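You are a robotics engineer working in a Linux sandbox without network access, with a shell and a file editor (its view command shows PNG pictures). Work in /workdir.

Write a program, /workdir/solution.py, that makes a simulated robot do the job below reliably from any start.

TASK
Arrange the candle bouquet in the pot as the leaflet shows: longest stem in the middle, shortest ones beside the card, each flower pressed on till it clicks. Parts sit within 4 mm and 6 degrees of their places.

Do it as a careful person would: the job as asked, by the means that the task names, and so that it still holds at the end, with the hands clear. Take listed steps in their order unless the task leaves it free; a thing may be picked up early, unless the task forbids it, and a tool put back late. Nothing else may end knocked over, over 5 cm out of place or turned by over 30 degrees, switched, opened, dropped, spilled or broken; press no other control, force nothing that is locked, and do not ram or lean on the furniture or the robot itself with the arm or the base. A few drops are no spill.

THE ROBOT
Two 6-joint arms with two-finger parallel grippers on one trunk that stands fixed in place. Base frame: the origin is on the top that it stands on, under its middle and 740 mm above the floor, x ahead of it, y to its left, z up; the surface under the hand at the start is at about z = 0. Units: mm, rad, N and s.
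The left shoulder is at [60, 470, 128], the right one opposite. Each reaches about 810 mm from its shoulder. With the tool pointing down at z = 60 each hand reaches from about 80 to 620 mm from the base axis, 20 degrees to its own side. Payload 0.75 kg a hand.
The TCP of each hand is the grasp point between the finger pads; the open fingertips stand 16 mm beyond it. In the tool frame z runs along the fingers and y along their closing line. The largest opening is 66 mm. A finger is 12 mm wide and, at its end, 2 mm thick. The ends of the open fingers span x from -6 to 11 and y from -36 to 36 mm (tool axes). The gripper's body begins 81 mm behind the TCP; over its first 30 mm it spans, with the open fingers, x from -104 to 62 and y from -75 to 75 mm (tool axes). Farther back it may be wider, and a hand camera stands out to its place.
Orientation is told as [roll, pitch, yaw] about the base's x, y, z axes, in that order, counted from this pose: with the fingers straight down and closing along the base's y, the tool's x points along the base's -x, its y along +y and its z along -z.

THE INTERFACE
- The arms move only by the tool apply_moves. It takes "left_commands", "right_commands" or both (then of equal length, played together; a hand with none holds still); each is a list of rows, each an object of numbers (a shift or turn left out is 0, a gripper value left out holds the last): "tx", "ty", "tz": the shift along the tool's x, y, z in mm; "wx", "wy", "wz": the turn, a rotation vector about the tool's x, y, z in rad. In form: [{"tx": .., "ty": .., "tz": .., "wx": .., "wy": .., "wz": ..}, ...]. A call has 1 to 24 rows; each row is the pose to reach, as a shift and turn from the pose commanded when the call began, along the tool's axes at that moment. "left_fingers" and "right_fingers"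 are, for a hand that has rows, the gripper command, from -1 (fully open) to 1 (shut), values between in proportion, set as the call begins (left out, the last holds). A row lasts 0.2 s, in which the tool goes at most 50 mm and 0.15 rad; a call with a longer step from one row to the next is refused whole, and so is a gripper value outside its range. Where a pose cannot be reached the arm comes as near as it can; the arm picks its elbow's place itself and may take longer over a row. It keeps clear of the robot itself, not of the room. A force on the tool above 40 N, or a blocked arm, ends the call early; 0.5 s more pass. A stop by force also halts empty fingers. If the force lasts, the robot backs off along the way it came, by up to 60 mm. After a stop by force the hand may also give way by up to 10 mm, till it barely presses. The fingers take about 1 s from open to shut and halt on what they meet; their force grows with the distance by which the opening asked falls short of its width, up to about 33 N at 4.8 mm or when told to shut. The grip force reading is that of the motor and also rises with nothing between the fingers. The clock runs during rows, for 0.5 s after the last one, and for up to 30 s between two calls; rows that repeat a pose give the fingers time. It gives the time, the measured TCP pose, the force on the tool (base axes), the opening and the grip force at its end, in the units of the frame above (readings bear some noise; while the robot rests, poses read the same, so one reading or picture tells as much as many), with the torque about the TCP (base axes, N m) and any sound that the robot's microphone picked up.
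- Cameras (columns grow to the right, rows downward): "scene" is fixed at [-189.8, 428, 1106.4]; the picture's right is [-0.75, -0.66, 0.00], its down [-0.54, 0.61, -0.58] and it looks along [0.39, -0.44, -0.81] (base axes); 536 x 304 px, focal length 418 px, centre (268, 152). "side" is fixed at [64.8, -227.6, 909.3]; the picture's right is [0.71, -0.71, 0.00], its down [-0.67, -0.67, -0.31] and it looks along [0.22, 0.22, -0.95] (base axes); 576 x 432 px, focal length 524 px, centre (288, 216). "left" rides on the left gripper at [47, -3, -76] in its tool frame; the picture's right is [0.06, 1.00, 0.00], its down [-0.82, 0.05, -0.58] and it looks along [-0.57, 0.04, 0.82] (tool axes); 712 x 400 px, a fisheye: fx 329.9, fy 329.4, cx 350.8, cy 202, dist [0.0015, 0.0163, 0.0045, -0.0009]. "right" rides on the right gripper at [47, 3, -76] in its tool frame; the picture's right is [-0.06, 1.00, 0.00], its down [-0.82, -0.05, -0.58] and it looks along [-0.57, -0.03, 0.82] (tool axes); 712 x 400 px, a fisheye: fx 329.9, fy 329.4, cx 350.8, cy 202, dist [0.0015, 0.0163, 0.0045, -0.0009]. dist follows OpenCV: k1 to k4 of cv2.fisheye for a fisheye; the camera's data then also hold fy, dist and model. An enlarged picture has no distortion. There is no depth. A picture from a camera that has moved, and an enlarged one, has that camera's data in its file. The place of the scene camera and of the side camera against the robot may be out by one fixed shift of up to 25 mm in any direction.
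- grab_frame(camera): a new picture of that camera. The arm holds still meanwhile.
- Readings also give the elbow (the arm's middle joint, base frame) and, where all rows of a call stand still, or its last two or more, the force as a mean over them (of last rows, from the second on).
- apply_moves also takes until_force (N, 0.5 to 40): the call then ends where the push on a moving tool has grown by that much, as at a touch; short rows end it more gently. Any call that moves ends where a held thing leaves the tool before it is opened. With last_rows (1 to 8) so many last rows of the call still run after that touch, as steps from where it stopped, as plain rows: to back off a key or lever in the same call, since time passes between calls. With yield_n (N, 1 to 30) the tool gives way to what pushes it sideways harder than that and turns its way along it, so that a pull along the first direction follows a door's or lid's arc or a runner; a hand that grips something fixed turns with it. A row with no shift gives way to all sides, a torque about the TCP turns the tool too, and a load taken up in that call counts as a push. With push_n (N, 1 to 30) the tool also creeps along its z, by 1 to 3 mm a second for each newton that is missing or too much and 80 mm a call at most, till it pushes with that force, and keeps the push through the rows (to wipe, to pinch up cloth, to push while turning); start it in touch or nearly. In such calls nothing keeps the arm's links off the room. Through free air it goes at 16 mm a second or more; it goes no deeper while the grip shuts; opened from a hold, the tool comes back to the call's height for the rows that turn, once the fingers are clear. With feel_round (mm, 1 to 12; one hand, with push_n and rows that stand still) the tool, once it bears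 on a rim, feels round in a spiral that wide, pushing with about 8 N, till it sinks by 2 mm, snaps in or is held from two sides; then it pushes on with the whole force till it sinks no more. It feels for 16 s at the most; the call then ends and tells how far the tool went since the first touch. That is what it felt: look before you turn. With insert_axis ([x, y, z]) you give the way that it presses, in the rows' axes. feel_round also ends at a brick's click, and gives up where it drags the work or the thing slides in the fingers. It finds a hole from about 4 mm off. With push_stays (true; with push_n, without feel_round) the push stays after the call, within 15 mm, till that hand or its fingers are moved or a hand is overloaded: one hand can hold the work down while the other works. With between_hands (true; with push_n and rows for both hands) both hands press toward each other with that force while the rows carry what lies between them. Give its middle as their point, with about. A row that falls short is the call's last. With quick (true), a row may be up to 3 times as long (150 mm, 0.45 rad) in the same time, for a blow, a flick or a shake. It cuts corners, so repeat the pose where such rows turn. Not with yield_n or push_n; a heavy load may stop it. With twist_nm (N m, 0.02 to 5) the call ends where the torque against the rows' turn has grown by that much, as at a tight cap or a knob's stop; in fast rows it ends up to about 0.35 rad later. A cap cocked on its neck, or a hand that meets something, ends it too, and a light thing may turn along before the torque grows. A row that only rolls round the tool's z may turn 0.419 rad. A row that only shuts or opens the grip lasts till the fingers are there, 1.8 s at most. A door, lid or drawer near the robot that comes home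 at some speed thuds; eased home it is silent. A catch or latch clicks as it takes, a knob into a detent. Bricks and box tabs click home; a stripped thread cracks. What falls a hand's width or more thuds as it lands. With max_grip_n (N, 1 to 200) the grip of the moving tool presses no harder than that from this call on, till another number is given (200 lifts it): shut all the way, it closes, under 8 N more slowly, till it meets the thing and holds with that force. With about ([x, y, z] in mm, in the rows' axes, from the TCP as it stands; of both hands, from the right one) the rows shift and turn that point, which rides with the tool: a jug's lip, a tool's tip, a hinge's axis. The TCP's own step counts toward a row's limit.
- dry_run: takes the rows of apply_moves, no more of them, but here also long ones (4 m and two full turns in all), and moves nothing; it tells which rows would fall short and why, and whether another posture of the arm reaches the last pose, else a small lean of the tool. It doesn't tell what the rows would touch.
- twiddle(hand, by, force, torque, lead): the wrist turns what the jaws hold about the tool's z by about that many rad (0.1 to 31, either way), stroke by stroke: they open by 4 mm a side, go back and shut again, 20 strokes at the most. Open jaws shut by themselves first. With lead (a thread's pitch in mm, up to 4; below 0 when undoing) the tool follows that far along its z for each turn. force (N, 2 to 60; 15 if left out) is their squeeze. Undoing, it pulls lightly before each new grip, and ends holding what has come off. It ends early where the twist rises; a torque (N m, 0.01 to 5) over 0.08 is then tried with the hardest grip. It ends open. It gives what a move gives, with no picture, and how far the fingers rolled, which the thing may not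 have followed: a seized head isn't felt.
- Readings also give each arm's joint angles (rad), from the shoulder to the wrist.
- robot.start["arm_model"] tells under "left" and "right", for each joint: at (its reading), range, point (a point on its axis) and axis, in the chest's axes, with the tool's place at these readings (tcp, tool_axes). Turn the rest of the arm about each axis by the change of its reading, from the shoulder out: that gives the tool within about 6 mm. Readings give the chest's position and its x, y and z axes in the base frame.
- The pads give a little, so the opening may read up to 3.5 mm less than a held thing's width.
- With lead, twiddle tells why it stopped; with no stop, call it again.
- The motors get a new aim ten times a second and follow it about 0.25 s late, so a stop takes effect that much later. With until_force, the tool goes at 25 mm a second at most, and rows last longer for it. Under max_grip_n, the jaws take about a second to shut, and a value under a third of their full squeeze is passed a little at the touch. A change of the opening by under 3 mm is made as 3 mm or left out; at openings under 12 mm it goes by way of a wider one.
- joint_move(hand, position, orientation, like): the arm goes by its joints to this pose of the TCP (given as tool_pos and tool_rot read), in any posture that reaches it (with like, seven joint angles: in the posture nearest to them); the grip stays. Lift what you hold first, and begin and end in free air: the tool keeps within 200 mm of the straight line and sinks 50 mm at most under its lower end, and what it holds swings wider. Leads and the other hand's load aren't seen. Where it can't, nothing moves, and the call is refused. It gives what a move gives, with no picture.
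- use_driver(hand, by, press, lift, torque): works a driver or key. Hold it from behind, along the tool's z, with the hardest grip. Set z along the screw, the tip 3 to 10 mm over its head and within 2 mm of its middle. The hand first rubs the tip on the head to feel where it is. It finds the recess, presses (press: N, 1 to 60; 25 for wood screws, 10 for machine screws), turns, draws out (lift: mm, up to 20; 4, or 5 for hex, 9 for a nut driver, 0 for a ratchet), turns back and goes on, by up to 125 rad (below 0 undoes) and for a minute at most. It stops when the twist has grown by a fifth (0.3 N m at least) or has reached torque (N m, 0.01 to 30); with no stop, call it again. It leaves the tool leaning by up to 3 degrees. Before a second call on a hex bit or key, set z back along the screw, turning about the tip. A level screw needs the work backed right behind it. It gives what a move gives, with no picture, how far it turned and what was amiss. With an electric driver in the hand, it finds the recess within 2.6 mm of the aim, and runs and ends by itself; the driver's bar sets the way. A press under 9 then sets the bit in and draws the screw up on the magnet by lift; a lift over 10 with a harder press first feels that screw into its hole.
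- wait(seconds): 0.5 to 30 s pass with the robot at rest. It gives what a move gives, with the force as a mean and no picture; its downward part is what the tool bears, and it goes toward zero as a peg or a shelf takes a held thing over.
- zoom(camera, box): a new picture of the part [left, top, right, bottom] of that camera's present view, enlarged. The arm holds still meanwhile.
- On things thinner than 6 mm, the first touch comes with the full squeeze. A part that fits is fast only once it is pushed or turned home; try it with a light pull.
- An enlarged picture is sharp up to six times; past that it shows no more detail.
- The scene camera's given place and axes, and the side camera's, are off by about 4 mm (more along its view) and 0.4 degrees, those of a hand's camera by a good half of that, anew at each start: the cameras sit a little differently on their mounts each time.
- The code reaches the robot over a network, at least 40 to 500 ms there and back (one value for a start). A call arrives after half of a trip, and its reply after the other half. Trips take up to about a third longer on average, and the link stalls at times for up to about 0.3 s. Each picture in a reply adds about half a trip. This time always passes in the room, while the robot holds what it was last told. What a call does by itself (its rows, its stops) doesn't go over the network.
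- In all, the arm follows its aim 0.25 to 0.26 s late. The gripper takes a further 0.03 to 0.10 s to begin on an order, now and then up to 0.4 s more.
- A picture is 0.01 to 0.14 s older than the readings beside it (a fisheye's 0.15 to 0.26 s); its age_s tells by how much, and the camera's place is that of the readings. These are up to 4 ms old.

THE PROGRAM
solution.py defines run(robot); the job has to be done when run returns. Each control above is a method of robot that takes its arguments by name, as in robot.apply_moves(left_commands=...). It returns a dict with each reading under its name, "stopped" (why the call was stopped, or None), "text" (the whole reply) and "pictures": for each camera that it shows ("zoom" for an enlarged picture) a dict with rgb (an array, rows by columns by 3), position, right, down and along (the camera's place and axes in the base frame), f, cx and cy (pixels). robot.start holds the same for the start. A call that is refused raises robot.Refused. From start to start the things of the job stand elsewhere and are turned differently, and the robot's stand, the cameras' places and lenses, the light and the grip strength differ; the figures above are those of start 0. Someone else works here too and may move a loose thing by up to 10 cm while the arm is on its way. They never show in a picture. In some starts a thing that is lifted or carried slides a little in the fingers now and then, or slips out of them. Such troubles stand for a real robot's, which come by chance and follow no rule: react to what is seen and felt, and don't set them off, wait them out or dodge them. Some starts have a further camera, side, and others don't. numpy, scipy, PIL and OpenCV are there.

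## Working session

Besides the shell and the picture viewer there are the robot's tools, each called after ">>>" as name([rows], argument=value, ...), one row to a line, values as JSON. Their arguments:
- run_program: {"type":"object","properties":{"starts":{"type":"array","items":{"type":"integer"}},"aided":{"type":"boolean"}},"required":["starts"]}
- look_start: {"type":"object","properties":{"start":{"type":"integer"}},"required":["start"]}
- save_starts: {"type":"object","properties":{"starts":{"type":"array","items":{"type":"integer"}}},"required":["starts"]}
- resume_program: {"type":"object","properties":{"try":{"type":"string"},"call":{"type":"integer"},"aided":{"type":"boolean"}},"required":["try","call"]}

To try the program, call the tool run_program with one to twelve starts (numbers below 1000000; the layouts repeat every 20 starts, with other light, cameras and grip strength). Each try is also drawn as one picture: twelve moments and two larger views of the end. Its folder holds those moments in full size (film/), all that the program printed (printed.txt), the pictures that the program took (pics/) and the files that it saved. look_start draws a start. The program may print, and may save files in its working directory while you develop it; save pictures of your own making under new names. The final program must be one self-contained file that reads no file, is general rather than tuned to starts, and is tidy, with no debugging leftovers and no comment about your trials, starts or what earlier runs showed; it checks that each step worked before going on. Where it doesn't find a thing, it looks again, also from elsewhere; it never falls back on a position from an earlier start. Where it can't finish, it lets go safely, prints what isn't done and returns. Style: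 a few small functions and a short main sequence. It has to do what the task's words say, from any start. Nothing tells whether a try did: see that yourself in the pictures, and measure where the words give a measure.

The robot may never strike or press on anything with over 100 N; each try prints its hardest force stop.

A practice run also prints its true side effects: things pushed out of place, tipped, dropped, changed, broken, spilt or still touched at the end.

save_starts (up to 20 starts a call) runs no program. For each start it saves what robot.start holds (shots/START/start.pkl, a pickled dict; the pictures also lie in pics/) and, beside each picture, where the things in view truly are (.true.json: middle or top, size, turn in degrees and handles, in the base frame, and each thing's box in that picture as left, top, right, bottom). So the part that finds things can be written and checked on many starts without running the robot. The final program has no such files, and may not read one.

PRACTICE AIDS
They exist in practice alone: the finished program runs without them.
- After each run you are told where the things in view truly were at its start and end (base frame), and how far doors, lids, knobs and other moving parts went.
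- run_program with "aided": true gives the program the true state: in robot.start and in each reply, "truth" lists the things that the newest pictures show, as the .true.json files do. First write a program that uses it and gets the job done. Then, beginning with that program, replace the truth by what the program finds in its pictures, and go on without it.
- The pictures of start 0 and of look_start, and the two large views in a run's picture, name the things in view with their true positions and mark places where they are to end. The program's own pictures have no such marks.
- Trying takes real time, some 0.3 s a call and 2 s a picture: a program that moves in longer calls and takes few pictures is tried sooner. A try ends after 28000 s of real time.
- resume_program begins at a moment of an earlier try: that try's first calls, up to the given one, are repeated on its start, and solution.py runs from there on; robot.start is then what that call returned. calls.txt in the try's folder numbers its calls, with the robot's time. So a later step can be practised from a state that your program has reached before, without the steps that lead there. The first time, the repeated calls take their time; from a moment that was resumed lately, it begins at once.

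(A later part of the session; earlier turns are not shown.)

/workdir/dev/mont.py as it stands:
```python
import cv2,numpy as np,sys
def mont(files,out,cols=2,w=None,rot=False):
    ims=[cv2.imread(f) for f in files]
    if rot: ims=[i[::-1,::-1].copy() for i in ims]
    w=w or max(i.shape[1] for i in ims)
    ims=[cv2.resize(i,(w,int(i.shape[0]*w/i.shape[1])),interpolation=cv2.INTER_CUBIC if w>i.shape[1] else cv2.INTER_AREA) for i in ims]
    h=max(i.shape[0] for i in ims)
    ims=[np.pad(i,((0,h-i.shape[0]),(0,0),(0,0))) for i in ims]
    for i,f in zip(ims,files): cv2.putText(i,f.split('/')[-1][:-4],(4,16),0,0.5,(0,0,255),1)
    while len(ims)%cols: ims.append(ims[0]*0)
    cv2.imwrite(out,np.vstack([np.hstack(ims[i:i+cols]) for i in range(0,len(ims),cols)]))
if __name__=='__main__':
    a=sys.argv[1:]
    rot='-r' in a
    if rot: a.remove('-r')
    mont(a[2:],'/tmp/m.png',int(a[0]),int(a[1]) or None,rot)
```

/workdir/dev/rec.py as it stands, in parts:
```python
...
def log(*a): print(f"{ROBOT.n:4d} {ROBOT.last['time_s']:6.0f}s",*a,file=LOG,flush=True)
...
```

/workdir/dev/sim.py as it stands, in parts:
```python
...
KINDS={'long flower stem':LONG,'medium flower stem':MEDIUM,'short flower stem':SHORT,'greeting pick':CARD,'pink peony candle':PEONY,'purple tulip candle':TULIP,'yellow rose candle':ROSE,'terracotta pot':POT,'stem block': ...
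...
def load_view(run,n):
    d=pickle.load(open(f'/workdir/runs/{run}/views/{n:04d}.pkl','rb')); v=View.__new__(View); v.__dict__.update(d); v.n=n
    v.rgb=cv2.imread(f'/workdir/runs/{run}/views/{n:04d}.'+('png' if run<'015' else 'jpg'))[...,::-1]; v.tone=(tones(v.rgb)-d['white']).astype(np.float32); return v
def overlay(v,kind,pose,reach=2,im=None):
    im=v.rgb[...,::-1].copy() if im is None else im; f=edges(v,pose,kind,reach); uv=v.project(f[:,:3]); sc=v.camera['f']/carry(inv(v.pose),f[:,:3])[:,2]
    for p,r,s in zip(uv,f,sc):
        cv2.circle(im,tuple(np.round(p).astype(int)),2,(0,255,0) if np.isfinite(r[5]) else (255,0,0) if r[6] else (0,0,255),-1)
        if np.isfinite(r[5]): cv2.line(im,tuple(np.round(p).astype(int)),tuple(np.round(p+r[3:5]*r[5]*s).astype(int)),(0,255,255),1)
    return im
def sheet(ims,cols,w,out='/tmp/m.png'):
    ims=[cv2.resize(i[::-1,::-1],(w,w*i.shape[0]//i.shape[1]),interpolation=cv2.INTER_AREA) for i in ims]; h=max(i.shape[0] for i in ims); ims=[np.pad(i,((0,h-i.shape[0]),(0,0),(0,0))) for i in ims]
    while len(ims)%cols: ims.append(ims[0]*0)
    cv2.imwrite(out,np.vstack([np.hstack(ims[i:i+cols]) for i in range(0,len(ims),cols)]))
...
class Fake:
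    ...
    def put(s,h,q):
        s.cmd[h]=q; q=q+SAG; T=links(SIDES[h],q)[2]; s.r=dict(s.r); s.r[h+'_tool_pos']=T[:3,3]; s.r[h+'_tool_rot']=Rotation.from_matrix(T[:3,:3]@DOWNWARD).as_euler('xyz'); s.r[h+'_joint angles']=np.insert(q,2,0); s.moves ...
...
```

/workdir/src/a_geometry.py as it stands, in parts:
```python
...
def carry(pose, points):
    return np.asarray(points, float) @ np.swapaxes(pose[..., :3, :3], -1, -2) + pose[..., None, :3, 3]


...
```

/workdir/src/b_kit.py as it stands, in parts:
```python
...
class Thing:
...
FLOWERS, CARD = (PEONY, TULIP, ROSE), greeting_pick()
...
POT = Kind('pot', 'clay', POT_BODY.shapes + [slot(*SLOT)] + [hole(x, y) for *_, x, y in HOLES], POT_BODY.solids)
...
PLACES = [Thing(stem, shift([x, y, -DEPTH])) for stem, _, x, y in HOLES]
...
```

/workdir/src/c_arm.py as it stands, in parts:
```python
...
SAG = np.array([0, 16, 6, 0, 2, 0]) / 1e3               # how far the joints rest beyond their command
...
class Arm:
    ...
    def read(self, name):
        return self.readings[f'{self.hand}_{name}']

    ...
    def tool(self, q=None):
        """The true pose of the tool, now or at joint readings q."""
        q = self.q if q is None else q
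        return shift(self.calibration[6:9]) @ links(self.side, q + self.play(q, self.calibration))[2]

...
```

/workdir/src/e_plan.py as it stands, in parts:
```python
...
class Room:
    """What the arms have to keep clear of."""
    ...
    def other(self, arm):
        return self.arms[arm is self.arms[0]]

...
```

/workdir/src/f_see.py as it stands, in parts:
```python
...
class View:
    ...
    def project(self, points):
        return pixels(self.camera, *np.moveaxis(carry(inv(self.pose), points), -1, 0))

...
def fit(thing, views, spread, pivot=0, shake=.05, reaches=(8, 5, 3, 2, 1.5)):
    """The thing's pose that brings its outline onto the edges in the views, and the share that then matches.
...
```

```bash
cd /workdir && cut -c1-190 runs/015_start0/log.txt
```

```text
   0      0s SURVEY
  41     65s pot pot[374.7 -42.6 75.0 y-87 t0.0](368 -29 38 y-88 t0) [5, 8, 11, 14, 17, 20, 24, 27, 30, 33, 36, 40]
  44     69s     best calibrate [44] pot[364.8 -38.6 77.3 y-88 t1.5](368 -29 38 y-88 t0) m0.78 d [ 0.3  0.1 -0.3 -0.2  0.3  6.7]
  47     74s     best calibrate [47] pot[360.4 -29.9 72.8 y-88 t0.7](368 -29 38 y-88 t0) m0.97 d [-0.   0.1 -0.  -0.1  0.   6.7]
  50     78s     best calibrate [50] pot[364.8 -27.1 75.3 y-87 t0.1](368 -29 38 y-88 t0) m0.99 d [-0.1  0.2 -0.1 -0.1 -0.1  6.9]
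  53     82s     best calibrate [53] pot[365.5 -27.1 74.9 y-87 t0.1](368 -29 38 y-88 t0) m0.99 d [ 0.   0.1 -0.1 -0.1  0.   6.9]
  57     88s     best calibrate [57] pot[381.6 -30.9 73.8 y-89 t3.4](368 -29 38 y-88 t0) m0.82 d [-0.4 -0.  -0.2  0.1 -0.4  4.6]
  60     94s     best calibrate [60] pot[361.1 -25.2 73.9 y-87 t0.1](368 -29 38 y-88 t0) m0.99 d [ 0.   0.1 -0.1 -0.1  0.   6.9]
  63     98s     best calibrate [63] pot[360.0 -26.6 73.3 y-88 t0.4](368 -29 38 y-88 t0) m0.95 d [ 0.   0.  -0.  -0.1  0.   6.8]
  66    103s     best calibrate [66] pot[362.0 -24.7 75.9 y-87 t0.3](368 -29 38 y-88 t0) m0.99 d [-0.1  0.2 -0.1 -0.2 -0.1  6.9]
  66    103s parts block[341.8 156.4 12.7 y-178 t0.8](347 152 14 y-89 t0) rose[153.0 -50.2 15.4 y4 t1.6](158 -53 19 y8 t0) rose[256.7 -56.6 16.2 y-2 t1.4](262 -60 19 y-150 t0) tulip[326.6 -1
  70    115s     best calibrate [70] pot[362.2 -25.2 74.1 y-87 t0.5](368 -29 38 y-88 t0) m0.98 d [-0.   0.1  0.1 -0.   0.1  7. ]
  74    122s     best calibrate [74] pot[363.1 -26.7 75.1 y-87 t0.2](368 -29 38 y-88 t0) m0.88 d [-0.  -0.   0.1 -0.1  0.1  6.7]
  78    128s     best calibrate [78] pot[362.3 -25.1 74.9 y-87 t0.2](368 -29 38 y-88 t0) m0.98 d [-0.1  0.1 -0.1 -0.2 -0.2  6.8]
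  82    134s     best calibrate [82] pot[363.8 -24.4 75.8 y-87 t0.2](368 -29 38 y-88 t0) m0.97 d [-0.  -0.1  0.1  0.1 -0.1  6.8]
  85    139s     best calibrate [85] pot[362.0 -25.6 74.8 y-87 t0.5](368 -29 38 y-88 t0) m0.98 d [ 0.1 -0.   0.  -0.   0.1  6.9]
  88    143s     best calibrate [88] pot[362.1 -25.3 75.3 y-87 t0.1](368 -29 38 y-88 t0) m0.99 d [-0.1 -0.   0.1  0.1 -0.1  6.8]
  88    143s surveyed pot[361.9 -25.2 75.0 y-87 t0.0](368 -29 38 y-88 t0) far 440 left 273 0 cpu 11
  94    151s     best refit [92] long [401.0 188.1 83.1 y-1 t1.0](406 184 86 y-89 t2) m0.49 d [-0.2  3.3 -0.4  2.4  0.2 -1.5]
  99    157s     best refit [92, 97] long [400.9 187.8 84.7 y-3 t1.7](406 184 86 y-89 t2) m0.59 d [-0.4 -0.3  1.1  0.1  0.2 -3.1]
  99    157s PLAN long [400.9 187.8 84.7 y-3 t1.7](406 184 86 y-89 t2) left merit 5.9 tilt 45 z 93 w 7 0 
 106    168s     fit take [106] long [400.1 188.0 84.7 y-3 t1.7](406 184 86 y-89 t2) m0.63 d [-0.9  0.2  0.1  0.1  0.  -0. ]
 107    171s     settle [ 0.8  0.7 -3.6] [12.6, -5.7, -1.5]
 111    174s     fit take [111] long [399.2 187.7 84.5 y-3 t1.6](406 184 86 y-89 t2) m0.62 d [-0.9 -0.2 -0.2  0.1  0.  -0. ]
 113    179s     settle [ 0.1 -0.7 -1. ] [12.1, -5.9, -1.5]
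 118    187s   took gap 5.4 [1.2, -0.9, -3.9]
 127    205s     fit fit_pot [123, 127] pot[363.1 -24.4 75.0 y-88 t0.0](368 -29 38 y-88 t0) m0.94 d [-0.7  1.1  0.  -0.  -0.  -0.1]
 127    205s     best measure [123, 127] long [365.7 -24.3 186.2 y-88 t0.1](370 -28 184 y57 t0) m0.84 d [-0.7  2.4  1.4  0.3  0.2 -0.6]
 130    214s     settle [-0.1 -0.4 -0.1] [-0.3, -2.4, 2.7]
 138    229s     fit fit_pot [134, 138] pot[364.5 -23.0 75.0 y-87 t0.0](370 -28 38 y-87 t0) m0.97 d [-1.4  1.5 -0.  -0.   0.   0.5]
 138    229s     best measure [134, 138] long [366.6 -23.8 160.9 y-88 t0.4](372 -28 155 y57 t1) m0.68 d [-1.   0.9  0.   0.8  0.1 -0.1]
 140    236s     settle [-0.4 -0.6  0.5] [0.4, -1.1, 3.3]
 149    260s     fit fit_pot [145, 149] pot[364.4 -23.2 75.0 y-87 t0.0](370 -28 38 y-87 t0) m0.96 d [ 0.3 -0.  -0.  -0.   0.   0. ]
 149    260s     best measure [145, 149] long [368.3 -22.9 161.5 y-87 t0.9](375 -27 152 y58 t1) m0.66 d [ 0.3 -0.  -0.  -0.2 -0.5  0.1]
 158    273s     lower [-0.5 -1.7  0.9] [1.2, -8.3, 6.5] gap 5.4
 158    273s   let go left [1.2, -8.3, 6.5] 5.4
 168    293s     fit fit_pot [165, 168] pot[364.1 -23.1 75.0 y-87 t0.0](370 -28 38 y-87 t0) m0.94 d [-0.2 -0.4 -0.  -0.   0.   0.3]
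 168    293s     fit check [165, 168] long [368.3 -23.7 123.4 y-87 t0.8](374 -27 125 y55 t0) m0.47 d [ 1.2 -0.9 -1.6 -0.8 -0.3 -0. ]
 168    293s CHECK 0 1.8 mm 0.8 deg cpu 25
 174    304s     best refit [172] mediu[401.5 129.0 63.8 y-133 t1.4](407 126 67 y-88 t0) m0.59 d [ 0.4 -1.2  0.  -1.1  1.1 -1.2]
 180    312s     best refit [172, 178] mediu[401.5 129.4 65.4 y-131 t0.3](407 126 67 y-88 t0) m0.62 d [ 1.3 -0.3  1.6 -0.1 -0.1  0.6]
 180    312s PLAN mediu[401.5 129.4 65.4 y-131 t0.3](407 126 67 y-88 t0) right merit 5.3 tilt 55 z 80 w 7 1 
 182    318s TROUBLE no free way for the right arm ['run', 'work', 'take', 'approach', 'travel']
 182    318s SURVEY
 220    379s pot pot[365.0 -24.3 75.0 y-87 t0.0](370 -28 38 y-87 t0) [185, 188, 191, 194, 197, 200, 204, 207, 210, 213, 216, 219]
 220    379s     best find_placed [213, 216, 219] long [367.7 -24.8 123.3 y-87 t0.6](374 -27 125 y55 t0) m0.33 d [-0.1 -1.2 -0.1  0.2 -0.  -0. ]
 220    379s parts block[340.7 156.2 14.4 y-178 t0.7] tulip[312.5 -238.3 17.5 y156 t90.7](317 -242 17 y-21 t90) rose[152.5 -51.6 15.3 y-0 t0.3](158 -53 19 y8 t0) rose[256.7 -57.7 17.3 y-2 t0
 262    453s parts block[340.7 155.9 14.0 y-178 t0.3] rose[152.6 -51.5 15.6 y1 t0.5](158 -53 19 y8 t0) tulip[312.4 -238.8 16.9 y157 t91.2](317 -242 17 y-21 t90) rose[256.5 -57.8 16.8 y-1 t1.
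 262    453s surveyed pot[365.0 -24.3 75.0 y-87 t0.0](370 -28 38 y-87 t0) far 440 left 273 1 cpu 49
 267    469s     best refit [265] mediu[401.2 127.7 62.4 y148 t0.9](407 126 67 y-88 t0) m0.59 d [ 1.6  0.6  0.6 -0.6 -0.8  1. ]
 273    476s     best refit [265, 271] mediu[401.4 129.4 65.1 y144 t0.2](407 126 67 y-88 t0) m0.62 d [ 1.9  0.1  3.3  0.4 -0.3 -3. ]
 273    476s PLAN mediu[401.4 129.4 65.1 y144 t0.2](407 126 67 y-88 t0) right merit 5.5 tilt 55 z 80 w 7 1 
 275    482s TROUBLE no free way for the right arm ['run', 'work', 'take', 'approach', 'travel']
 275    482s SURVEY
 316    551s pot pot[364.9 -24.7 75.0 y-87 t0.0](370 -28 38 y-87 t0) [278, 281, 284, 287, 290, 293, 297, 300, 303, 306, 310, 315]
 316    551s     best find_placed [306, 310, 315] long [367.8 -25.4 122.1 y-87 t1.0](374 -27 125 y55 t0) m0.36 d [ 0.5 -1.3 -1.3 -0.  -0.3  0. ]
 316    551s parts block[340.6 156.0 14.3 y-178 t1.1] tulip[326.1 -140.3 24.3 y-2 t1.1](331 -144 23 y-78 t0) rose[256.1 -57.4 16.3 y1 t1.1](262 -60 19 y-150 t0) tulip[314.1 -237.8 16.3 y153 
 316    551s surveyed pot[364.9 -24.7 75.0 y-87 t0.0](370 -28 38 y-87 t0) far 440 left 273 1 cpu 59
 321    563s     best refit [319] mediu[400.9 126.2 62.5 y-161 t2.9](407 126 67 y-88 t0) m0.62 d [ 2.8 -2.   0.8 -2.8  0.1  5.4]
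 327    570s     best refit [319, 325] mediu[401.3 129.3 65.7 y-165 t0.8](407 126 67 y-88 t0) m0.66 d [ 3.  -1.3  4.   0.7 -1.2  1.3]
 327    570s PLAN mediu[401.3 129.3 65.7 y-165 t0.8](407 126 67 y-88 t0) right merit 5.9 tilt 45 z 69 w 7 1 
 335    583s     fit take [335] mediu[399.4 130.8 65.7 y-165 t0.7](407 126 67 y-88 t0) m0.57 d [ 1.4 -2.   0.  -0.1 -0.1 -0. ]
 337    588s     settle [-0.8 -0.4 -3. ] [-5.9, -11.3, -0.7]
 341    592s     fit take [341] mediu[399.7 131.3 65.5 y-165 t0.7](407 126 67 y-88 t0) m0.56 d [-0.3 -0.5 -0.3 -0.  -0.  -0. ]
 344    599s     settle [-1.1 -0.5 -1.7] [-4.7, -11.2, 0.5]
 349    607s   took gap 5.8 [2.6, 5.9, -3.0]
 360    627s     fit fit_pot [355, 360] pot[364.4 -24.1 75.0 y-87 t0.0](370 -28 38 y-87 t0) m0.94 d [-0.6 -0.5 -0.  -0.  -0.   0.1]
 360    627s     best measure [355, 360] mediu[398.8 -58.5 162.4 y-87 t0.7](405 -63 163 y-9 t1) m0.80 d [-0.1  0.1  0.5 -0.8  1.  -0.2]
 363    637s     settle [ 1.  -0.5  0.9] [1.8, 0.9, 3.2]
 371    649s     fit fit_pot [366, 371] pot[364.4 -23.9 75.0 y-87 t0.0](370 -28 38 y-87 t0) m0.93 d [-0.1  0.  -0.  -0.  -0.   0. ]
 371    649s     best measure [366, 371] mediu[398.0 -57.1 142.8 y-87 t0.7](404 -61 140 y-9 t0) m0.51 d [ 0.2 -1.1 -0.   0.2  0.3 -0.1]
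 379    661s     lower [-0.4  0.4  0. ] [0.6, 1.4, 2.8] gap 5.8
 379    661s   let go right [0.6, 1.4, 2.8] 5.8
 388    677s     fit fit_pot [385, 388] pot[363.5 -23.6 75.0 y-87 t0.0](370 -28 38 y-87 t0) m0.94 d [-0.4 -0.8  0.  -0.   0.  -0.1]
 388    677s     fit check [385, 388] mediu[396.9 -54.7 104.8 y-87 t0.9](404 -59 106 y-11 t0) m0.45 d [-1.4 -1.4 -1.2 -0.9  0.3  0. ]
 388    677s CHECK 1 1.7 mm 0.9 deg cpu 66
 393    683s     best refit [391] mediu[340.3 185.8 62.7 y-100 t1.5](345 179 67 y-89 t0) m0.53 d [ 3.7 -1.6 -1.7 -1.4 -3.6  1. ]
 398    691s     best refit [391, 396] mediu[340.1 184.3 66.1 y-99 t1.5](345 179 67 y-89 t0) m0.47 d [ 2.  -0.7  1.6 -0.7 -0.8  2.4]
 398    691s PLAN mediu[340.1 184.3 66.1 y-99 t1.5](345 179 67 y-89 t0) left merit 6.1 tilt 45 z 69 w 7 2 
 405    700s     fit take [405] mediu[340.1 184.5 65.5 y-99 t1.5](345 179 67 y-89 t0) m0.51 d [-0.2  0.  -0.6  0.  -0.  -0. ]
 406    703s     settle [ 1.9 -0.4 -0.9] [11.7, -5.9, -1.7]
 410    706s     fit take [410] mediu[339.9 184.1 65.2 y-99 t1.5](345 179 67 y-89 t0) m0.53 d [ 0.5 -0.2 -0.3  0.  -0.  -0. ]
 412    711s     settle [-0.3  0.1  0.2] [9.5, -6.0, -2.3]
 417    719s   took gap 5.8 [2.2, -1.4, -4.8]
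 428    739s     fit fit_pot [423, 428] pot[365.4 -23.9 75.0 y-87 t0.0](370 -28 38 y-87 t0) m0.91 d [ 0.4  1.9 -0.   0.   0.  -0. ]
 428    739s     best measure [423, 428] mediu[394.3 12.2 163.8 y-87 t1.8](399 8 164 y-36 t1) m0.68 d [ 4.5  3.   1.  -0.5 -2.3 -0.1]
 431    748s     settle [-0.5  0.1 -3.2] [-5.7, 4.6, -0.2]
 440    762s     fit fit_pot [435, 440] pot[364.7 -23.0 75.0 y-87 t0.0](370 -28 38 y-87 t0) m0.92 d [-0.9 -0.7 -0.  -0.   0.   0. ]
 440    762s     best measure [435, 440] mediu[394.0 12.1 138.8 y-87 t0.3](400 7 137 y-36 t1) m0.52 d [ 0.3 -0.8 -0.   0.1 -0.4 -0. ]
 448    773s     lower [-0.5 -0.6 -0.8] [3.9, -4.1, 2.5] gap 5.8
 448    773s   let go left [3.9, -4.1, 2.5] 5.8
 457    790s     fit fit_pot [454, 457] pot[364.5 -23.2 75.0 y-87 t0.0](370 -28 38 y-87 t0) m0.91 d [ 0.2 -0.2 -0.  -0.   0.  -0. ]
 457    790s     fit check [454, 457] mediu[394.1 12.3 104.6 y-87 t0.6](400 8 106 y-37 t0) m0.44 d [ 0.7 -0.8 -1.4 -0.3 -0.5 -0. ]
 457    790s CHECK 2 1.5 mm 0.6 deg cpu 70
 463    801s     best refit [461] short[280.0 185.5 47.1 y-109 t6.3](285 179 48 y-88 t0) m0.41 d [ 0.8 -6.8  0.9 -5.  -1.1  3.2]
 469    809s     best refit [461, 467] short[279.8 181.8 47.3 y-111 t1.5](285 179 48 y-88 t0) m0.53 d [ 9.4 -5.   1.8 -4.4 -8.1  1.9]
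 469    809s PLAN short[279.8 181.8 47.3 y-111 t1.5](285 179 48 y-88 t0) left merit 6.1 tilt 45 z 43 w 7 3 
 476    818s     fit take [476] short[279.3 181.5 47.0 y-111 t1.5](285 179 48 y-88 t0) m0.54 d [ 0.4 -0.4 -0.3  0.  -0.  -0. ]
 477    821s     settle [-0.1 -2.3  2.4] [-1.1, -1.5, 3.4]
 481    824s     fit take [481] short[279.2 181.9 46.7 y-111 t1.5](285 179 48 y-88 t0) m0.53 d [-0.3 -0.2 -0.2 -0.  -0.  -0. ]
 483    829s     settle [-0.1 -0.9 -0.3] [-2.3, 4.9, 1.2]
 488    837s   took gap 5.6 [0.4, -1.6, -5.6]
 498    854s     fit fit_pot [493, 498] pot[365.2 -23.7 75.0 y-87 t0.0](370 -28 38 y-87 t0) m0.92 d [ 0.5  0.6 -0.  -0.  -0.  -0.2]
 498    854s     best measure [493, 498] short[345.1 -67.9 144.7 y-87 t10.4](350 -66 145 y-122 t2) m0.46 d [ 0.5 -1.2  2.3 -2.2 10.  -0. ]
 500    862s     settle [-0.5  0.1  0.3] [-0.2, -0.6, 2.9]
 509    875s     fit fit_pot [505, 509] pot[364.2 -23.5 75.0 y-87 t0.0](370 -28 38 y-87 t0) m0.87 d [-0.2 -0.9  0.   0.  -0.   0. ]
 509    875s     best measure [505, 509] short[350.8 -59.1 120.2 y-87 t7.9](352 -59 119 y-121 t8) m0.35 d [-5.3 -1.3 -2.8 -7.5  2.7 -0. ]
 511    881s     settle [ 0.2  0.6 -0.9] [-0.5, 1.4, 2.6]
 519    891s     fit fit_pot [515, 519] pot[364.9 -23.2 75.0 y-87 t0.0](370 -28 38 y-87 t0) m0.86 d [-0.3  0.7  0.  -0.  -0.  -0.1]
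 519    891s     best measure [515, 519] short[344.6 -60.0 118.6 y-87 t4.0](347 -62 118 y-121 t12) m0.62 d [-0.   0.3 -3.4  2.9 -2.7  0.1]
 522    901s     settle [ 0.3 -0.9  0.3] [0.1, -1.3, 3.8]
 530    910s     fit fit_pot [526, 530] pot[364.5 -23.7 75.0 y-87 t0.0](370 -28 38 y-87 t0) m0.89 d [ 0.5 -0.5  0.   0.  -0.   0.1]
 530    910s     best measure [526, 530] short[345.0 -60.1 120.1 y-87 t8.0](350 -64 119 y-121 t8) m0.68 d [ 1.8  0.7 -2.8  3.8 -6.8 -0.1]
 532    917s     settle [-0.6  0.1 -0. ] [-0.3, -1.4, 4.2]
 540    928s     fit fit_pot [535, 540] pot[365.4 -23.2 75.0 y-87 t0.0](370 -28 38 y-87 t0) m0.85 d [-0.5  0.9  0.  -0.  -0.  -0. ]
 540    928s     best measure [535, 540] short[345.4 -60.6 121.0 y-87 t3.9](350 -66 120 y-121 t1) m0.62 d [ 0.4  0.5 -1.9  1.4 -3.4  0.1]
 540    928s TROUBLE the short stem does not come into line ['run', 'run', 'work', 'deliver', 'line_up']
 541    932s SURVEY
 557    957s TROUBLE refused: it found no way there; nothing moved ['sweep', 'turn_to', 'travel', 'swing', 'call']
 557    957s TROUBLE out of reach ['run', 'run', 'back_out', 'slide', 'reach']
 557    957s SURVEY
 574    982s TROUBLE refused: it found no way there; nothing moved ['sweep', 'turn_to', 'travel', 'swing', 'call']
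 574    982s TROUBLE out of reach ['run', 'run', 'back_out', 'slide', 'reach']
 574    982s SURVEY
 588   1003s TROUBLE refused: it found no way there; nothing moved ['sweep', 'turn_to', 'travel', 'swing', 'call']
 588   1003s TROUBLE out of reach ['run', 'run', 'back_out', 'slide', 'reach']
 588   1003s SURVEY
 603   1026s TROUBLE refused: it found no way there; nothing moved ['sweep', 'turn_to', 'travel', 'swing', 'call']
 603   1026s TROUBLE out of reach ['run', 'run', 'back_out', 'slide', 'reach']
 603   1026s SURVEY
 617   1047s TROUBLE refused: it found no way there; nothing moved ['sweep', 'turn_to', 'travel', 'swing', 'call']
 618   1047s TROUBLE refused: row 1 steps farther than a row can; nothing moved ['run', 'back_out', 'slide', 'glide', 'call']
 619   1050s END 3 cpu 79
```

```bash
cd /workdir && cat > lg <<'E'
#!/bin/bash
# lg run [from to] : without a range, the main events only
f=/workdir/runs/$1/log.txt
if [ -z "$2" ]; then grep -E "PLAN|CHECK|TROUBLE|#|END|Trace|Error|MISSING \['" $f | sed -E "s/parts .* MISSING/MISSING/; s/\['(run', ')+/['/; s/ cpu [0-9]+//; s/^ +//; s/ +[0-9]+s / /; s/ +/ /g" | cut -c1-130
else awk -v a=$2 -v b=$3 '$1>=a && $1<=b' $f | grep -v "fit fit_pot" | sed -E "s/^ +//; s/ +[0-9]+s / /; s/ +/ /g; s/(fit|best) //" | cut -c1-170; fi
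E
chmod +x lg; for s in 3 5 10; do echo == $s; ./lg 015_start$s | awk '/refused|out of reach/{if(n++>0)next}1' | grep -v PLAN; done; python3 dev/mont.py -r 4 330 $(for n in 0134 0138 0145 0149 0493 0498 0505 0509; do echo runs/015_start0/views/$n.jpg; done)
```

```text
== 3
71 TROUBLE the pot is not where it was ['_run_code', 'run', 'run', 'survey', 'calibrate']
262 CHECK 0 2.4 mm 1.2 deg
348 CHECK 1 1.4 mm 0.5 deg
418 CHECK 2 1.8 mm 0.4 deg
510 CHECK 3 0.9 mm 1.1 deg
591 CHECK 4 0.9 mm 0.5 deg
677 # apply_moves None snap
687 CHECK 5 3.0 mm 0.3 deg
727 TROUBLE refused: it found no way there; nothing moved ['hover', 'approach', 'travel', 'swing', 'call']
880 END 5
== 5
167 CHECK 0 1.5 mm 0.6 deg
249 CHECK 1 1.8 mm 1.2 deg
321 CHECK 2 2.5 mm 1.1 deg
392 CHECK 3 0.4 mm 0.2 deg
463 CHECK 4 0.7 mm 0.8 deg
545 TROUBLE the peony does not come into line ['work', 'deliver', 'line_up']
588 MISSING ['tulip']
628 MISSING ['tulip']
676 TROUBLE the peony does not come into line ['work', 'deliver', 'line_up']
718 MISSING ['tulip']
807 # apply_moves None snap
817 CHECK 5 3.9 mm 0.2 deg
929 TROUBLE the tulip does not go onto its peg ['work', 'deliver', 'press_on']
931 TROUBLE refused: it found no way there; nothing moved ['survey', 'park', 'travel', 'swing', 'call']
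941 Traceback (most recent call last):
Traceback (most recent call last):
941 END 6
== 10
157 CHECK 0 1.1 mm 0.2 deg
228 CHECK 1 1.5 mm 0.5 deg
297 CHECK 2 1.6 mm 0.8 deg
373 CHECK 3 0.5 mm 0.5 deg
440 CHECK 4 0.6 mm 0.6 deg
512 # apply_moves None snap
522 CHECK 5 3.2 mm 0.2 deg
589 TROUBLE the tulip is not in the hand as it was ['work', 'deliver', 'line_up', 'measure']
632 MISSING ['long stem']
645 TROUBLE refused: it found no way there; nothing moved ['sweep', 'turn_to', 'travel', 'swing', 'call']
726 Traceback (most recent call last):
Traceback (most recent call last):
726 END 5
```

View /tmp/m.png

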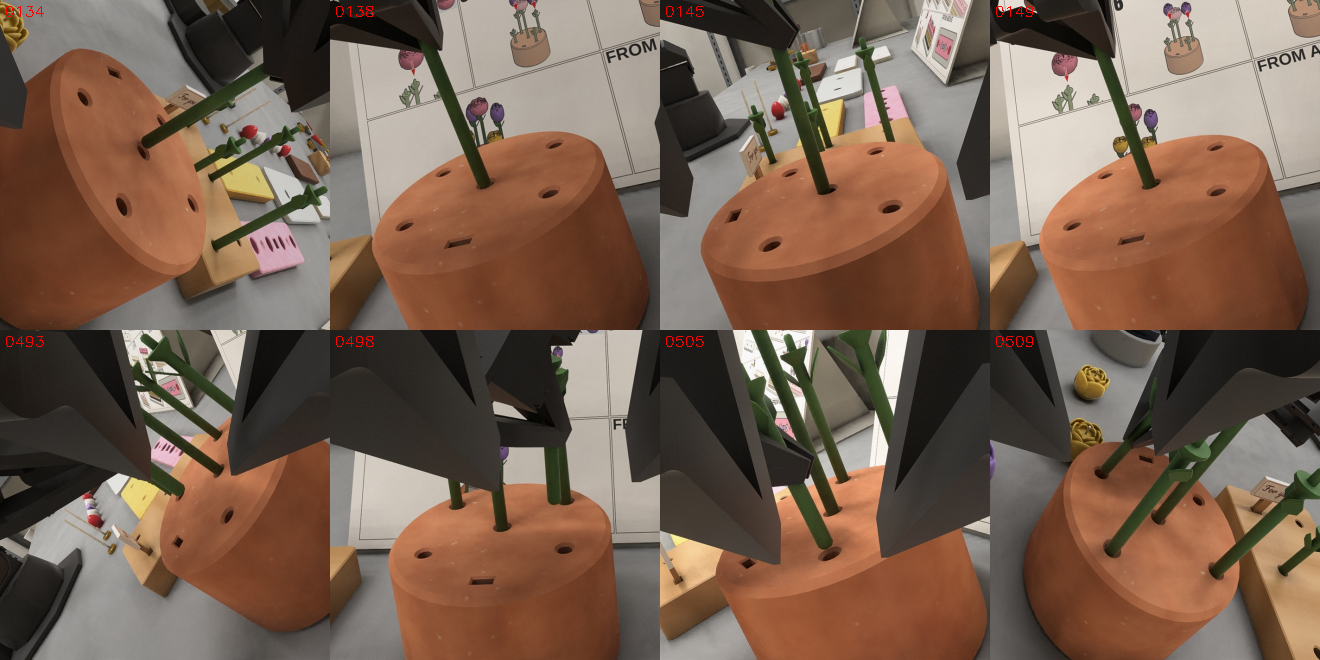

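```bash
cd /workdir && for s in 3 5 10; do echo == $s; grep "best measure" runs/015_start$s/log.txt | sed -E "s/ +/ /g; s/best measure //; s/\[[0-9]+, [0-9]+\] //; s/ y-?[0-9]+//g" | cut -c1-110 | head -$([ $s = 5 ] && echo 32 || echo 14); done
```

```text
== 3
 202 272s long [318.5 -54.2 184.0 t2.1](318 -53 183 t2) m0.73 d [-0.6 3.3 4. 0.7 1. -0.1]
 212 290s long [320.1 -54.2 160.0 t3.6](319 -53 156 t0) m0.56 d [-2.6 4.5 0.2 3.1 1.7 -0.1]
 223 310s long [320.1 -54.2 160.5 t3.0](320 -54 154 t3) m0.62 d [ 0.7 -4.6 0.1 -2.9 -1.4 0.1]
 234 330s long [320.0 -56.3 161.1 t0.5](319 -55 152 t0) m0.65 d [ 1.3 -0.8 0. -0.4 -0.5 -0.1]
 242 343s long [317.5 -54.8 160.7 t1.3](317 -54 149 t1) m0.64 d [-0.2 0.3 -0. 1. -0.4 -0.1]
 302 419s mediu[347.9 -87.8 163.7 t1.5](348 -87 162 t1) m0.75 d [ 1.5 6.1 3. 1.3 -1.2 0.1]
 314 436s mediu[348.4 -87.2 140.5 t1.9](348 -87 143 t1) m0.65 d [-0.4 -2.4 -1.9 -2.2 0. -0. ]
 325 454s mediu[349.1 -87.5 146.4 t0.5](348 -88 148 t1) m0.67 d [-0.7 -0.5 3.2 0. 0.3 0. ]
 389 536s mediu[346.8 -19.6 163.8 t7.6](346 -20 165 t8) m0.63 d [-5.5 3.5 1.7 0.6 7.6 0. ]
 399 553s mediu[345.9 -20.8 140.6 t0.2](345 -19 141 t1) m0.61 d [ 0. -0.5 -2.3 -0.2 0.4 -0.4]
 458 630s short[298.2 -91.5 146.1 t3.3](297 -92 146 t4) m0.73 d [ 2.4 4.2 3.2 2.9 -1.8 0.2]
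 469 650s short[298.1 -97.4 122.2 t8.0](297 -93 120 t0) m0.55 d [-2.4 0.1 -0.3 -1.1 8.1 -0.1]
 479 666s short[295.6 -88.7 117.6 t7.3](294 -89 117 t8) m0.72 d [ 0.3 1.4 -5.1 1.4 -7.3 -0.1]
 491 688s short[297.5 -94.7 121.1 t1.7](296 -94 119 t1) m0.61 d [-1.2 -1.7 -1.6 -1. 1.7 -0.1]
== 5
 137 185s long [391.4 31.8 186.8 t2.0](388 35 185 t1) m0.75 d [ 1.6 2.7 1.9 1.4 -1.2 -0.1]
 148 203s long [393.6 32.7 160.5 t1.0](389 36 155 t2) m0.59 d [-1. -0.4 -0. -0.8 0.1 -0.1]
 208 277s mediu[422.4 -0.0 165.2 t0.9](419 4 165 t1) m0.71 d [-0.5 0.3 1.3 -1.2 0.2 -0.1]
 219 293s mediu[422.8 0.6 142.7 t0.5](419 5 143 t0) m0.69 d [ 0.4 -0.5 2.6 -0.5 -0.2 -0.4]
 228 304s mediu[423.2 -0.4 142.7 t0.4](418 4 144 t1) m0.65 d [ 0.1 0.7 1.3 0.3 -0.4 0. ]
 292 392s mediu[420.3 68.4 162.1 t0.4](416 72 163 t1) m0.58 d [ 0.4 3.3 0.2 -0.2 -0.2 0.1]
 303 410s mediu[419.3 66.5 138.9 t0.3](415 71 139 t1) m0.58 d [ 1. -0.6 -1.8 0.1 -0.1 0.1]
 363 487s short[371.9 -7.7 144.3 t8.3](366 -3 145 t8) m0.56 d [1.9 7.8 0.8 8.3 0.4 0.3]
 374 504s short[370.5 -6.9 121.1 t1.4](366 -2 121 t1) m0.46 d [ 0.2 -0.1 -1.1 0.8 -1. 0.1]
 432 576s short[366.9 69.8 143.9 t2.1](362 73 145 t2) m0.59 d [ 2.6 0.6 -0.1 -0.1 -1.6 0.1]
 444 594s short[367.1 68.5 121.9 t0.6](362 72 122 t1) m0.52 d [ 0.9 -0.9 -1.6 -0.6 -0.2 -0.1]
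 503 666s peony[392.3 31.0 250.7 t2.3](388 36 249 t1) m0.63 d [ 1. 2.6 -0.6 0.3 -2.5 0.1]
 515 684s peony[392.7 32.9 230.9 t2.4](388 36 230 t2) m0.67 d [-0.3 -0.1 2.4 -2.1 0.9 0.7]
 524 696s peony[393.1 31.6 231.5 t4.3](388 35 230 t2) m0.73 d [ 1.2 -0.6 2.1 -2.4 -3.8 0.3]
 534 708s peony[391.7 32.1 231.0 t4.0](387 35 230 t7) m0.67 d [-0.4 0.5 1.1 3.2 2.5 -0.6]
 545 724s peony[392.2 29.4 230.4 t2.2](387 34 231 t4) m0.67 d [ 3.6 0.1 0.9 -0.1 -2.2 -0.5]
 635 852s peony[388.7 32.7 252.6 t0.9](384 37 251 t5) m0.73 d [-1.6 -0.6 2. 0.4 -0.1 0.2]
 645 866s peony[391.8 31.4 230.9 t2.5](387 35 231 t6) m0.65 d [ 0.6 -0.4 1.7 -2.5 0.6 -0.1]
 655 879s peony[392.6 31.3 231.9 t3.7](387 35 231 t6) m0.67 d [-0.1 0.7 2.9 3.3 1.8 -0.3]
 664 892s peony[390.3 32.2 231.2 t3.8](387 36 230 t4) m0.58 d [-0.2 -3.4 2.9 -3.9 -0.1 -0.1]
 676 907s peony[392.2 29.3 226.0 t1.4](388 34 226 t6) m0.70 d [ 2.8 0.4 -3.2 0.7 -1.4 -0. ]
 765 1036s peony[391.5 31.2 249.3 t2.2](388 37 248 t8) m0.66 d [-2.9 1.5 -1.2 1.4 2. 0.5]
 776 1052s peony[392.5 32.6 230.2 t6.2](387 37 231 t7) m0.68 d [-2.1 -1. 1.1 -4.2 4.5 -0.2]
 787 1070s peony[391.8 31.7 231.8 t1.2](387 36 232 t5) m0.70 d [ 0.2 -0.4 3.5 0.7 1. 0.9]
 909 1232s tulip[420.9 72.8 215.2 t1.9](416 72 214 t2) m0.31 d [-5. 1.3 -5.2 0.1 1.6 0.1]
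 919 1245s tulip[420.3 67.0 193.5 t1.7](415 65 194 t3) m0.41 d [-1.4 0.6 0.2 0.8 1.4 -0. ]
== 10
 130 208s long [321.3 41.0 183.2 t1.0](324 42 183 t1) m0.72 d [ 1.8 2.3 1.9 0.7 -0.6 0.4]
 139 222s long [322.8 38.4 160.9 t0.2](324 39 158 t1) m0.66 d [-0.2 -0.1 0. -0.3 0. -0.4]
 198 312s mediu[352.7 6.0 162.9 t0.5](355 7 164 t1) m0.71 d [ 0.2 3.6 0.3 -0.1 -0.1 0.1]
 208 329s mediu[352.3 5.3 141.5 t0.2](354 6 144 t1) m0.65 d [ 0. 0.1 1.1 0.1 -0.1 -0.2]
 269 423s mediu[350.5 73.9 157.0 t0.6](352 74 158 t0) m0.68 d [-0.3 0.4 1.1 0.7 -1. -0.2]
 278 439s mediu[348.9 73.7 141.6 t0.2](350 75 142 t1) m0.61 d [-0.1 -0.3 -1.2 -0.1 -0. -0. ]
 337 526s short[297.1 -0.4 146.1 t3.0](299 0 146 t3) m0.67 d [ 1.1 -0.5 2.2 0.6 3. -0. ]
 346 540s short[299.1 1.2 122.0 t0.9](301 1 121 t1) m0.56 d [-2.4 -0.2 -1.3 -0.2 1.1 0.1]
 356 559s short[298.2 0.2 120.2 t0.3](301 0 119 t1) m0.59 d [-1.3 -1.1 -3. -0.1 0.4 -0. ]
 412 648s short[298.3 75.8 148.4 t1.8](299 77 147 t1) m0.68 d [-0.7 0.6 -0.9 0.9 0.1 0.1]
 422 666s short[297.1 76.8 119.4 t0.3](299 77 119 t1) m0.59 d [-1.9 -0.9 -3.7 -0.4 0.5 -0. ]
 480 758s peony[323.9 37.7 250.0 t0.9](326 38 248 t0) m0.68 d [-1.8 -0.5 -0.2 -1.1 0.1 -0.6]
 493 782s peony[322.7 37.1 230.9 t1.5](324 37 230 t2) m0.64 d [ 0.5 -0.1 2.9 1.3 -0.1 0.6]
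 567 898s tulip[351.8 68.3 218.6 t2.6](350 73 216 t1) m0.42 d [ 6.1 1.2 -2.7 -0.9 -2.1 0.4]
```

```bash
cd /workdir && cat >> dev/sim.py <<'E'
NAMES={k.name:k for k in KINDS.values()}
def state_room(v):
    S=v.state; room=Room(Fake(0)); room.unseen=-3; room.far,room.left=S['far'],S['left']; room.calibrated=True
    room.pot=Thing(POT,S['pot']); room.loose=[Thing(NAMES[n],p) for n,p in S['loose']]; room.placed={PLACES[i]:Thing(PLACES[i].kind,p) for i,p in S['placed'].items()}
    for a in room.arms:
        A=S['arms'][a.hand]; a.calibration,a.mount,a.width=A['cal'],A['mount'],A['width']; a.load=A['load'] and Thing(NAMES[A['load'][0]],A['load'][1])
        a.command=A['q']-SAG; room.readings.update(a.robot.put(a.hand,a.command)); room.readings[a.hand+'_finger_gap']=A['gap']
        if a.hand==v.hand: v.arm=a
    return room
def numbers(run,a=0,b=9999): return [n for n in sorted(int(f[-8:-4]) for f in glob.glob(f'/workdir/runs/{run}/views/*.pkl')) if a<=n<=b]
E
cat > /tmp/a.py <<'E'
exec(open('/workdir/dev/sim.py').read())
for run,a,b in ('015_start3',195,242),('015_start5',495,545),('015_start5',200,228):
  for n in numbers(run,a,b):
    v=load_view(run,n); room=state_room(v); w=room.other(v.arm)
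    if w.load:
        t=[t for t in v.truth if KINDS.get(t['name']) is w.load.kind and t['centre'][2]>110]
        print(n,w.tool()[:3,3],(w.q*1000).round().astype(int),[(x['centre'],x['tilt']) for x in t][:1])
E
python3 /tmp/a.py; grep settle runs/015_start3/log.txt | sed -n 3,6p;  sed -n 200,214p runs/015_start3/calls.txt
```

```text
197 [317.9 -52.  181.2] [  909   571  1076   716  1216 -1333] [([317.0, -53.0, 182.0], 2)]
202 [318.9 -52.7 181.2] [  909   574  1071   718  1215 -1334] [([318.0, -53.0, 183.0], 2)]
208 [320.4 -52.9 156.2] [  899   582  1159   781  1141 -1415] [([319.0, -53.0, 157.0], 0)]
212 [320.3 -52.3 154.3] [  898   582  1165   782  1138 -1415] [([319.0, -53.0, 156.0], 0)]
218 [320.5 -53.6 153.9] [  884   594  1171   849  1147 -1438] [([319.0, -54.0, 155.0], 3)]
223 [320.7 -53.5 152.7] [  884   595  1173   850  1145 -1439] [([320.0, -54.0, 154.0], 3)]
229 [320.7 -54.7 152.6] [  899   592  1155   788  1138 -1415] [([320.0, -55.0, 154.0], 0)]
234 [320.  -55.1 150.8] [  900   596  1154   789  1140 -1415] [([319.0, -55.0, 152.0], 0)]
238 [318.4 -54.2 149.8] [  903   589  1166   782  1132 -1415] [([317.0, -54.0, 151.0], 1)]
242 [318.3 -54.  147.7] [  903   590  1172   785  1128 -1419] [([317.0, -54.0, 149.0], 1)]
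498 [391.1  30.5 257. ] [ 989  574  715    0 1345   82] [([388.0, 35.0, 250.0], 1)]
503 [391.4  30.8 256.7] [ 989  576  712    0 1345   82] [([388.0, 36.0, 249.0], 1)]
511 [391.3  31.4 236. ] [ 981  520  889   26 1196   89] [([388.0, 37.0, 229.0], 2)]
515 [391.3  31.4 237. ] [ 981  519  888   26 1196   88] [([388.0, 36.0, 230.0], 2)]
521 [390.8  29.7 236.2] [ 997  494  939  -30 1153  119] [([388.0, 35.0, 229.0], 2)]
524 [390.7  29.6 236.8] [ 997  492  941  -30 1151  119] [([388.0, 35.0, 230.0], 2)]
530 [389.4  29.9 235.8] [ 999  432 1071  -35 1008  133] [([387.0, 35.0, 229.0], 7)]
534 [389.2  29.6 236.8] [ 999  429 1073  -35 1007  133] [([387.0, 35.0, 230.0], 7)]
540 [389.5  29.6 236. ] [ 989  477  973    1 1119  100] [([387.0, 35.0, 229.0], 3)]
545 [389.3  29.  237.5] [ 989  472  977    1 1117  102] [([387.0, 34.0, 231.0], 4)]
203 [426.6   5.5 164.5] [ 672  954  434  742 1726 1661] [([418.0, 5.0, 165.0], 1)]
208 [427.    5.4 164.4] [ 672  956  430  742 1727 1662] [([419.0, 4.0, 165.0], 1)]
214 [427.1   6.  140.5] [ 673  892  630  725 1613 1562] [([419.0, 5.0, 141.0], 0)]
219 [427.    6.2 142.4] [ 673  887  635  725 1611 1560] [([419.0, 5.0, 143.0], 0)]
223 [426.8   4.9 141.6] [ 676  872  664  720 1586 1554] [([419.0, 4.0, 142.0], 1)]
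228 [426.8   5.3 143.1] [ 675  869  665  720 1586 1554] [([418.0, 4.0, 144.0], 1)]
 205    281s     settle [ 0.7  0.6 -1.1] [0.8, -0.8, 3.0]
 215    299s     settle [ 1.7 -0.4 -0.5] [2.5, -1.8, 4.1]
 226    319s     settle [ 1.3 -0.8  0.1] [-0.2, 0.7, 2.8]
 235    333s     settle [-0.2 -0.2 -0.3] [1.1, -1.7, 4.0]
200 271.4 s joint_move
201 272.5 s wait
202 272.6 s zoom
203 275.1 s apply_moves
204 278.1 s apply_moves
205 281.1 s apply_moves
206 282.3 s joint_move
207 283.4 s wait
208 283.4 s zoom
209 287.8 s joint_move
210 289.0 s joint_move
211 290.1 s wait
212 290.2 s zoom
213 293.4 s apply_moves
214 296.4 s apply_moves
```

```bash
cd /workdir && cat > /tmp/a.py <<'E'
exec(open('/workdir/dev/sim.py').read())
ims=[]
for run,ns in ('015_start3',(238,242,464,469)),('015_start5',(521,524,530,534)),('015_start10',(562,567,583,589)):
  for n in ns:
    n=min(numbers(run),key=lambda m:abs(m-n)); v=load_view(run,n); room=state_room(v); w=room.other(v.arm)
    if w.load.kind not in FLOWERS: fit(room.pot,[v],[.1,.01,1e-4,.001],shake=2)
    im=overlay(v,w.load.kind,w.tool()@w.load.pose,6); uv=v.project(carry(w.tool()@w.load.pose,[[0,0,20]]))[0].astype(int).clip(200,im.shape[0]-200)
    ims.append(im[uv[1]-200:uv[1]+200,uv[0]-200:uv[0]+200]); print(n,im.shape,end=' ')
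sheet(ims,4,360)
E
python3 /tmp/a.py
```

```text
238 (712, 712, 3) 242 (712, 712, 3) 464 (712, 712, 3) 469 (712, 712, 3) 521 (712, 712, 3) 524 (712, 712, 3) 530 (712, 712, 3) 534 (712, 712, 3) 562 (712, 712, 3) 567 (712, 712, 3) 584 (712, 712, 3) 589 (712, 712, 3) 
```

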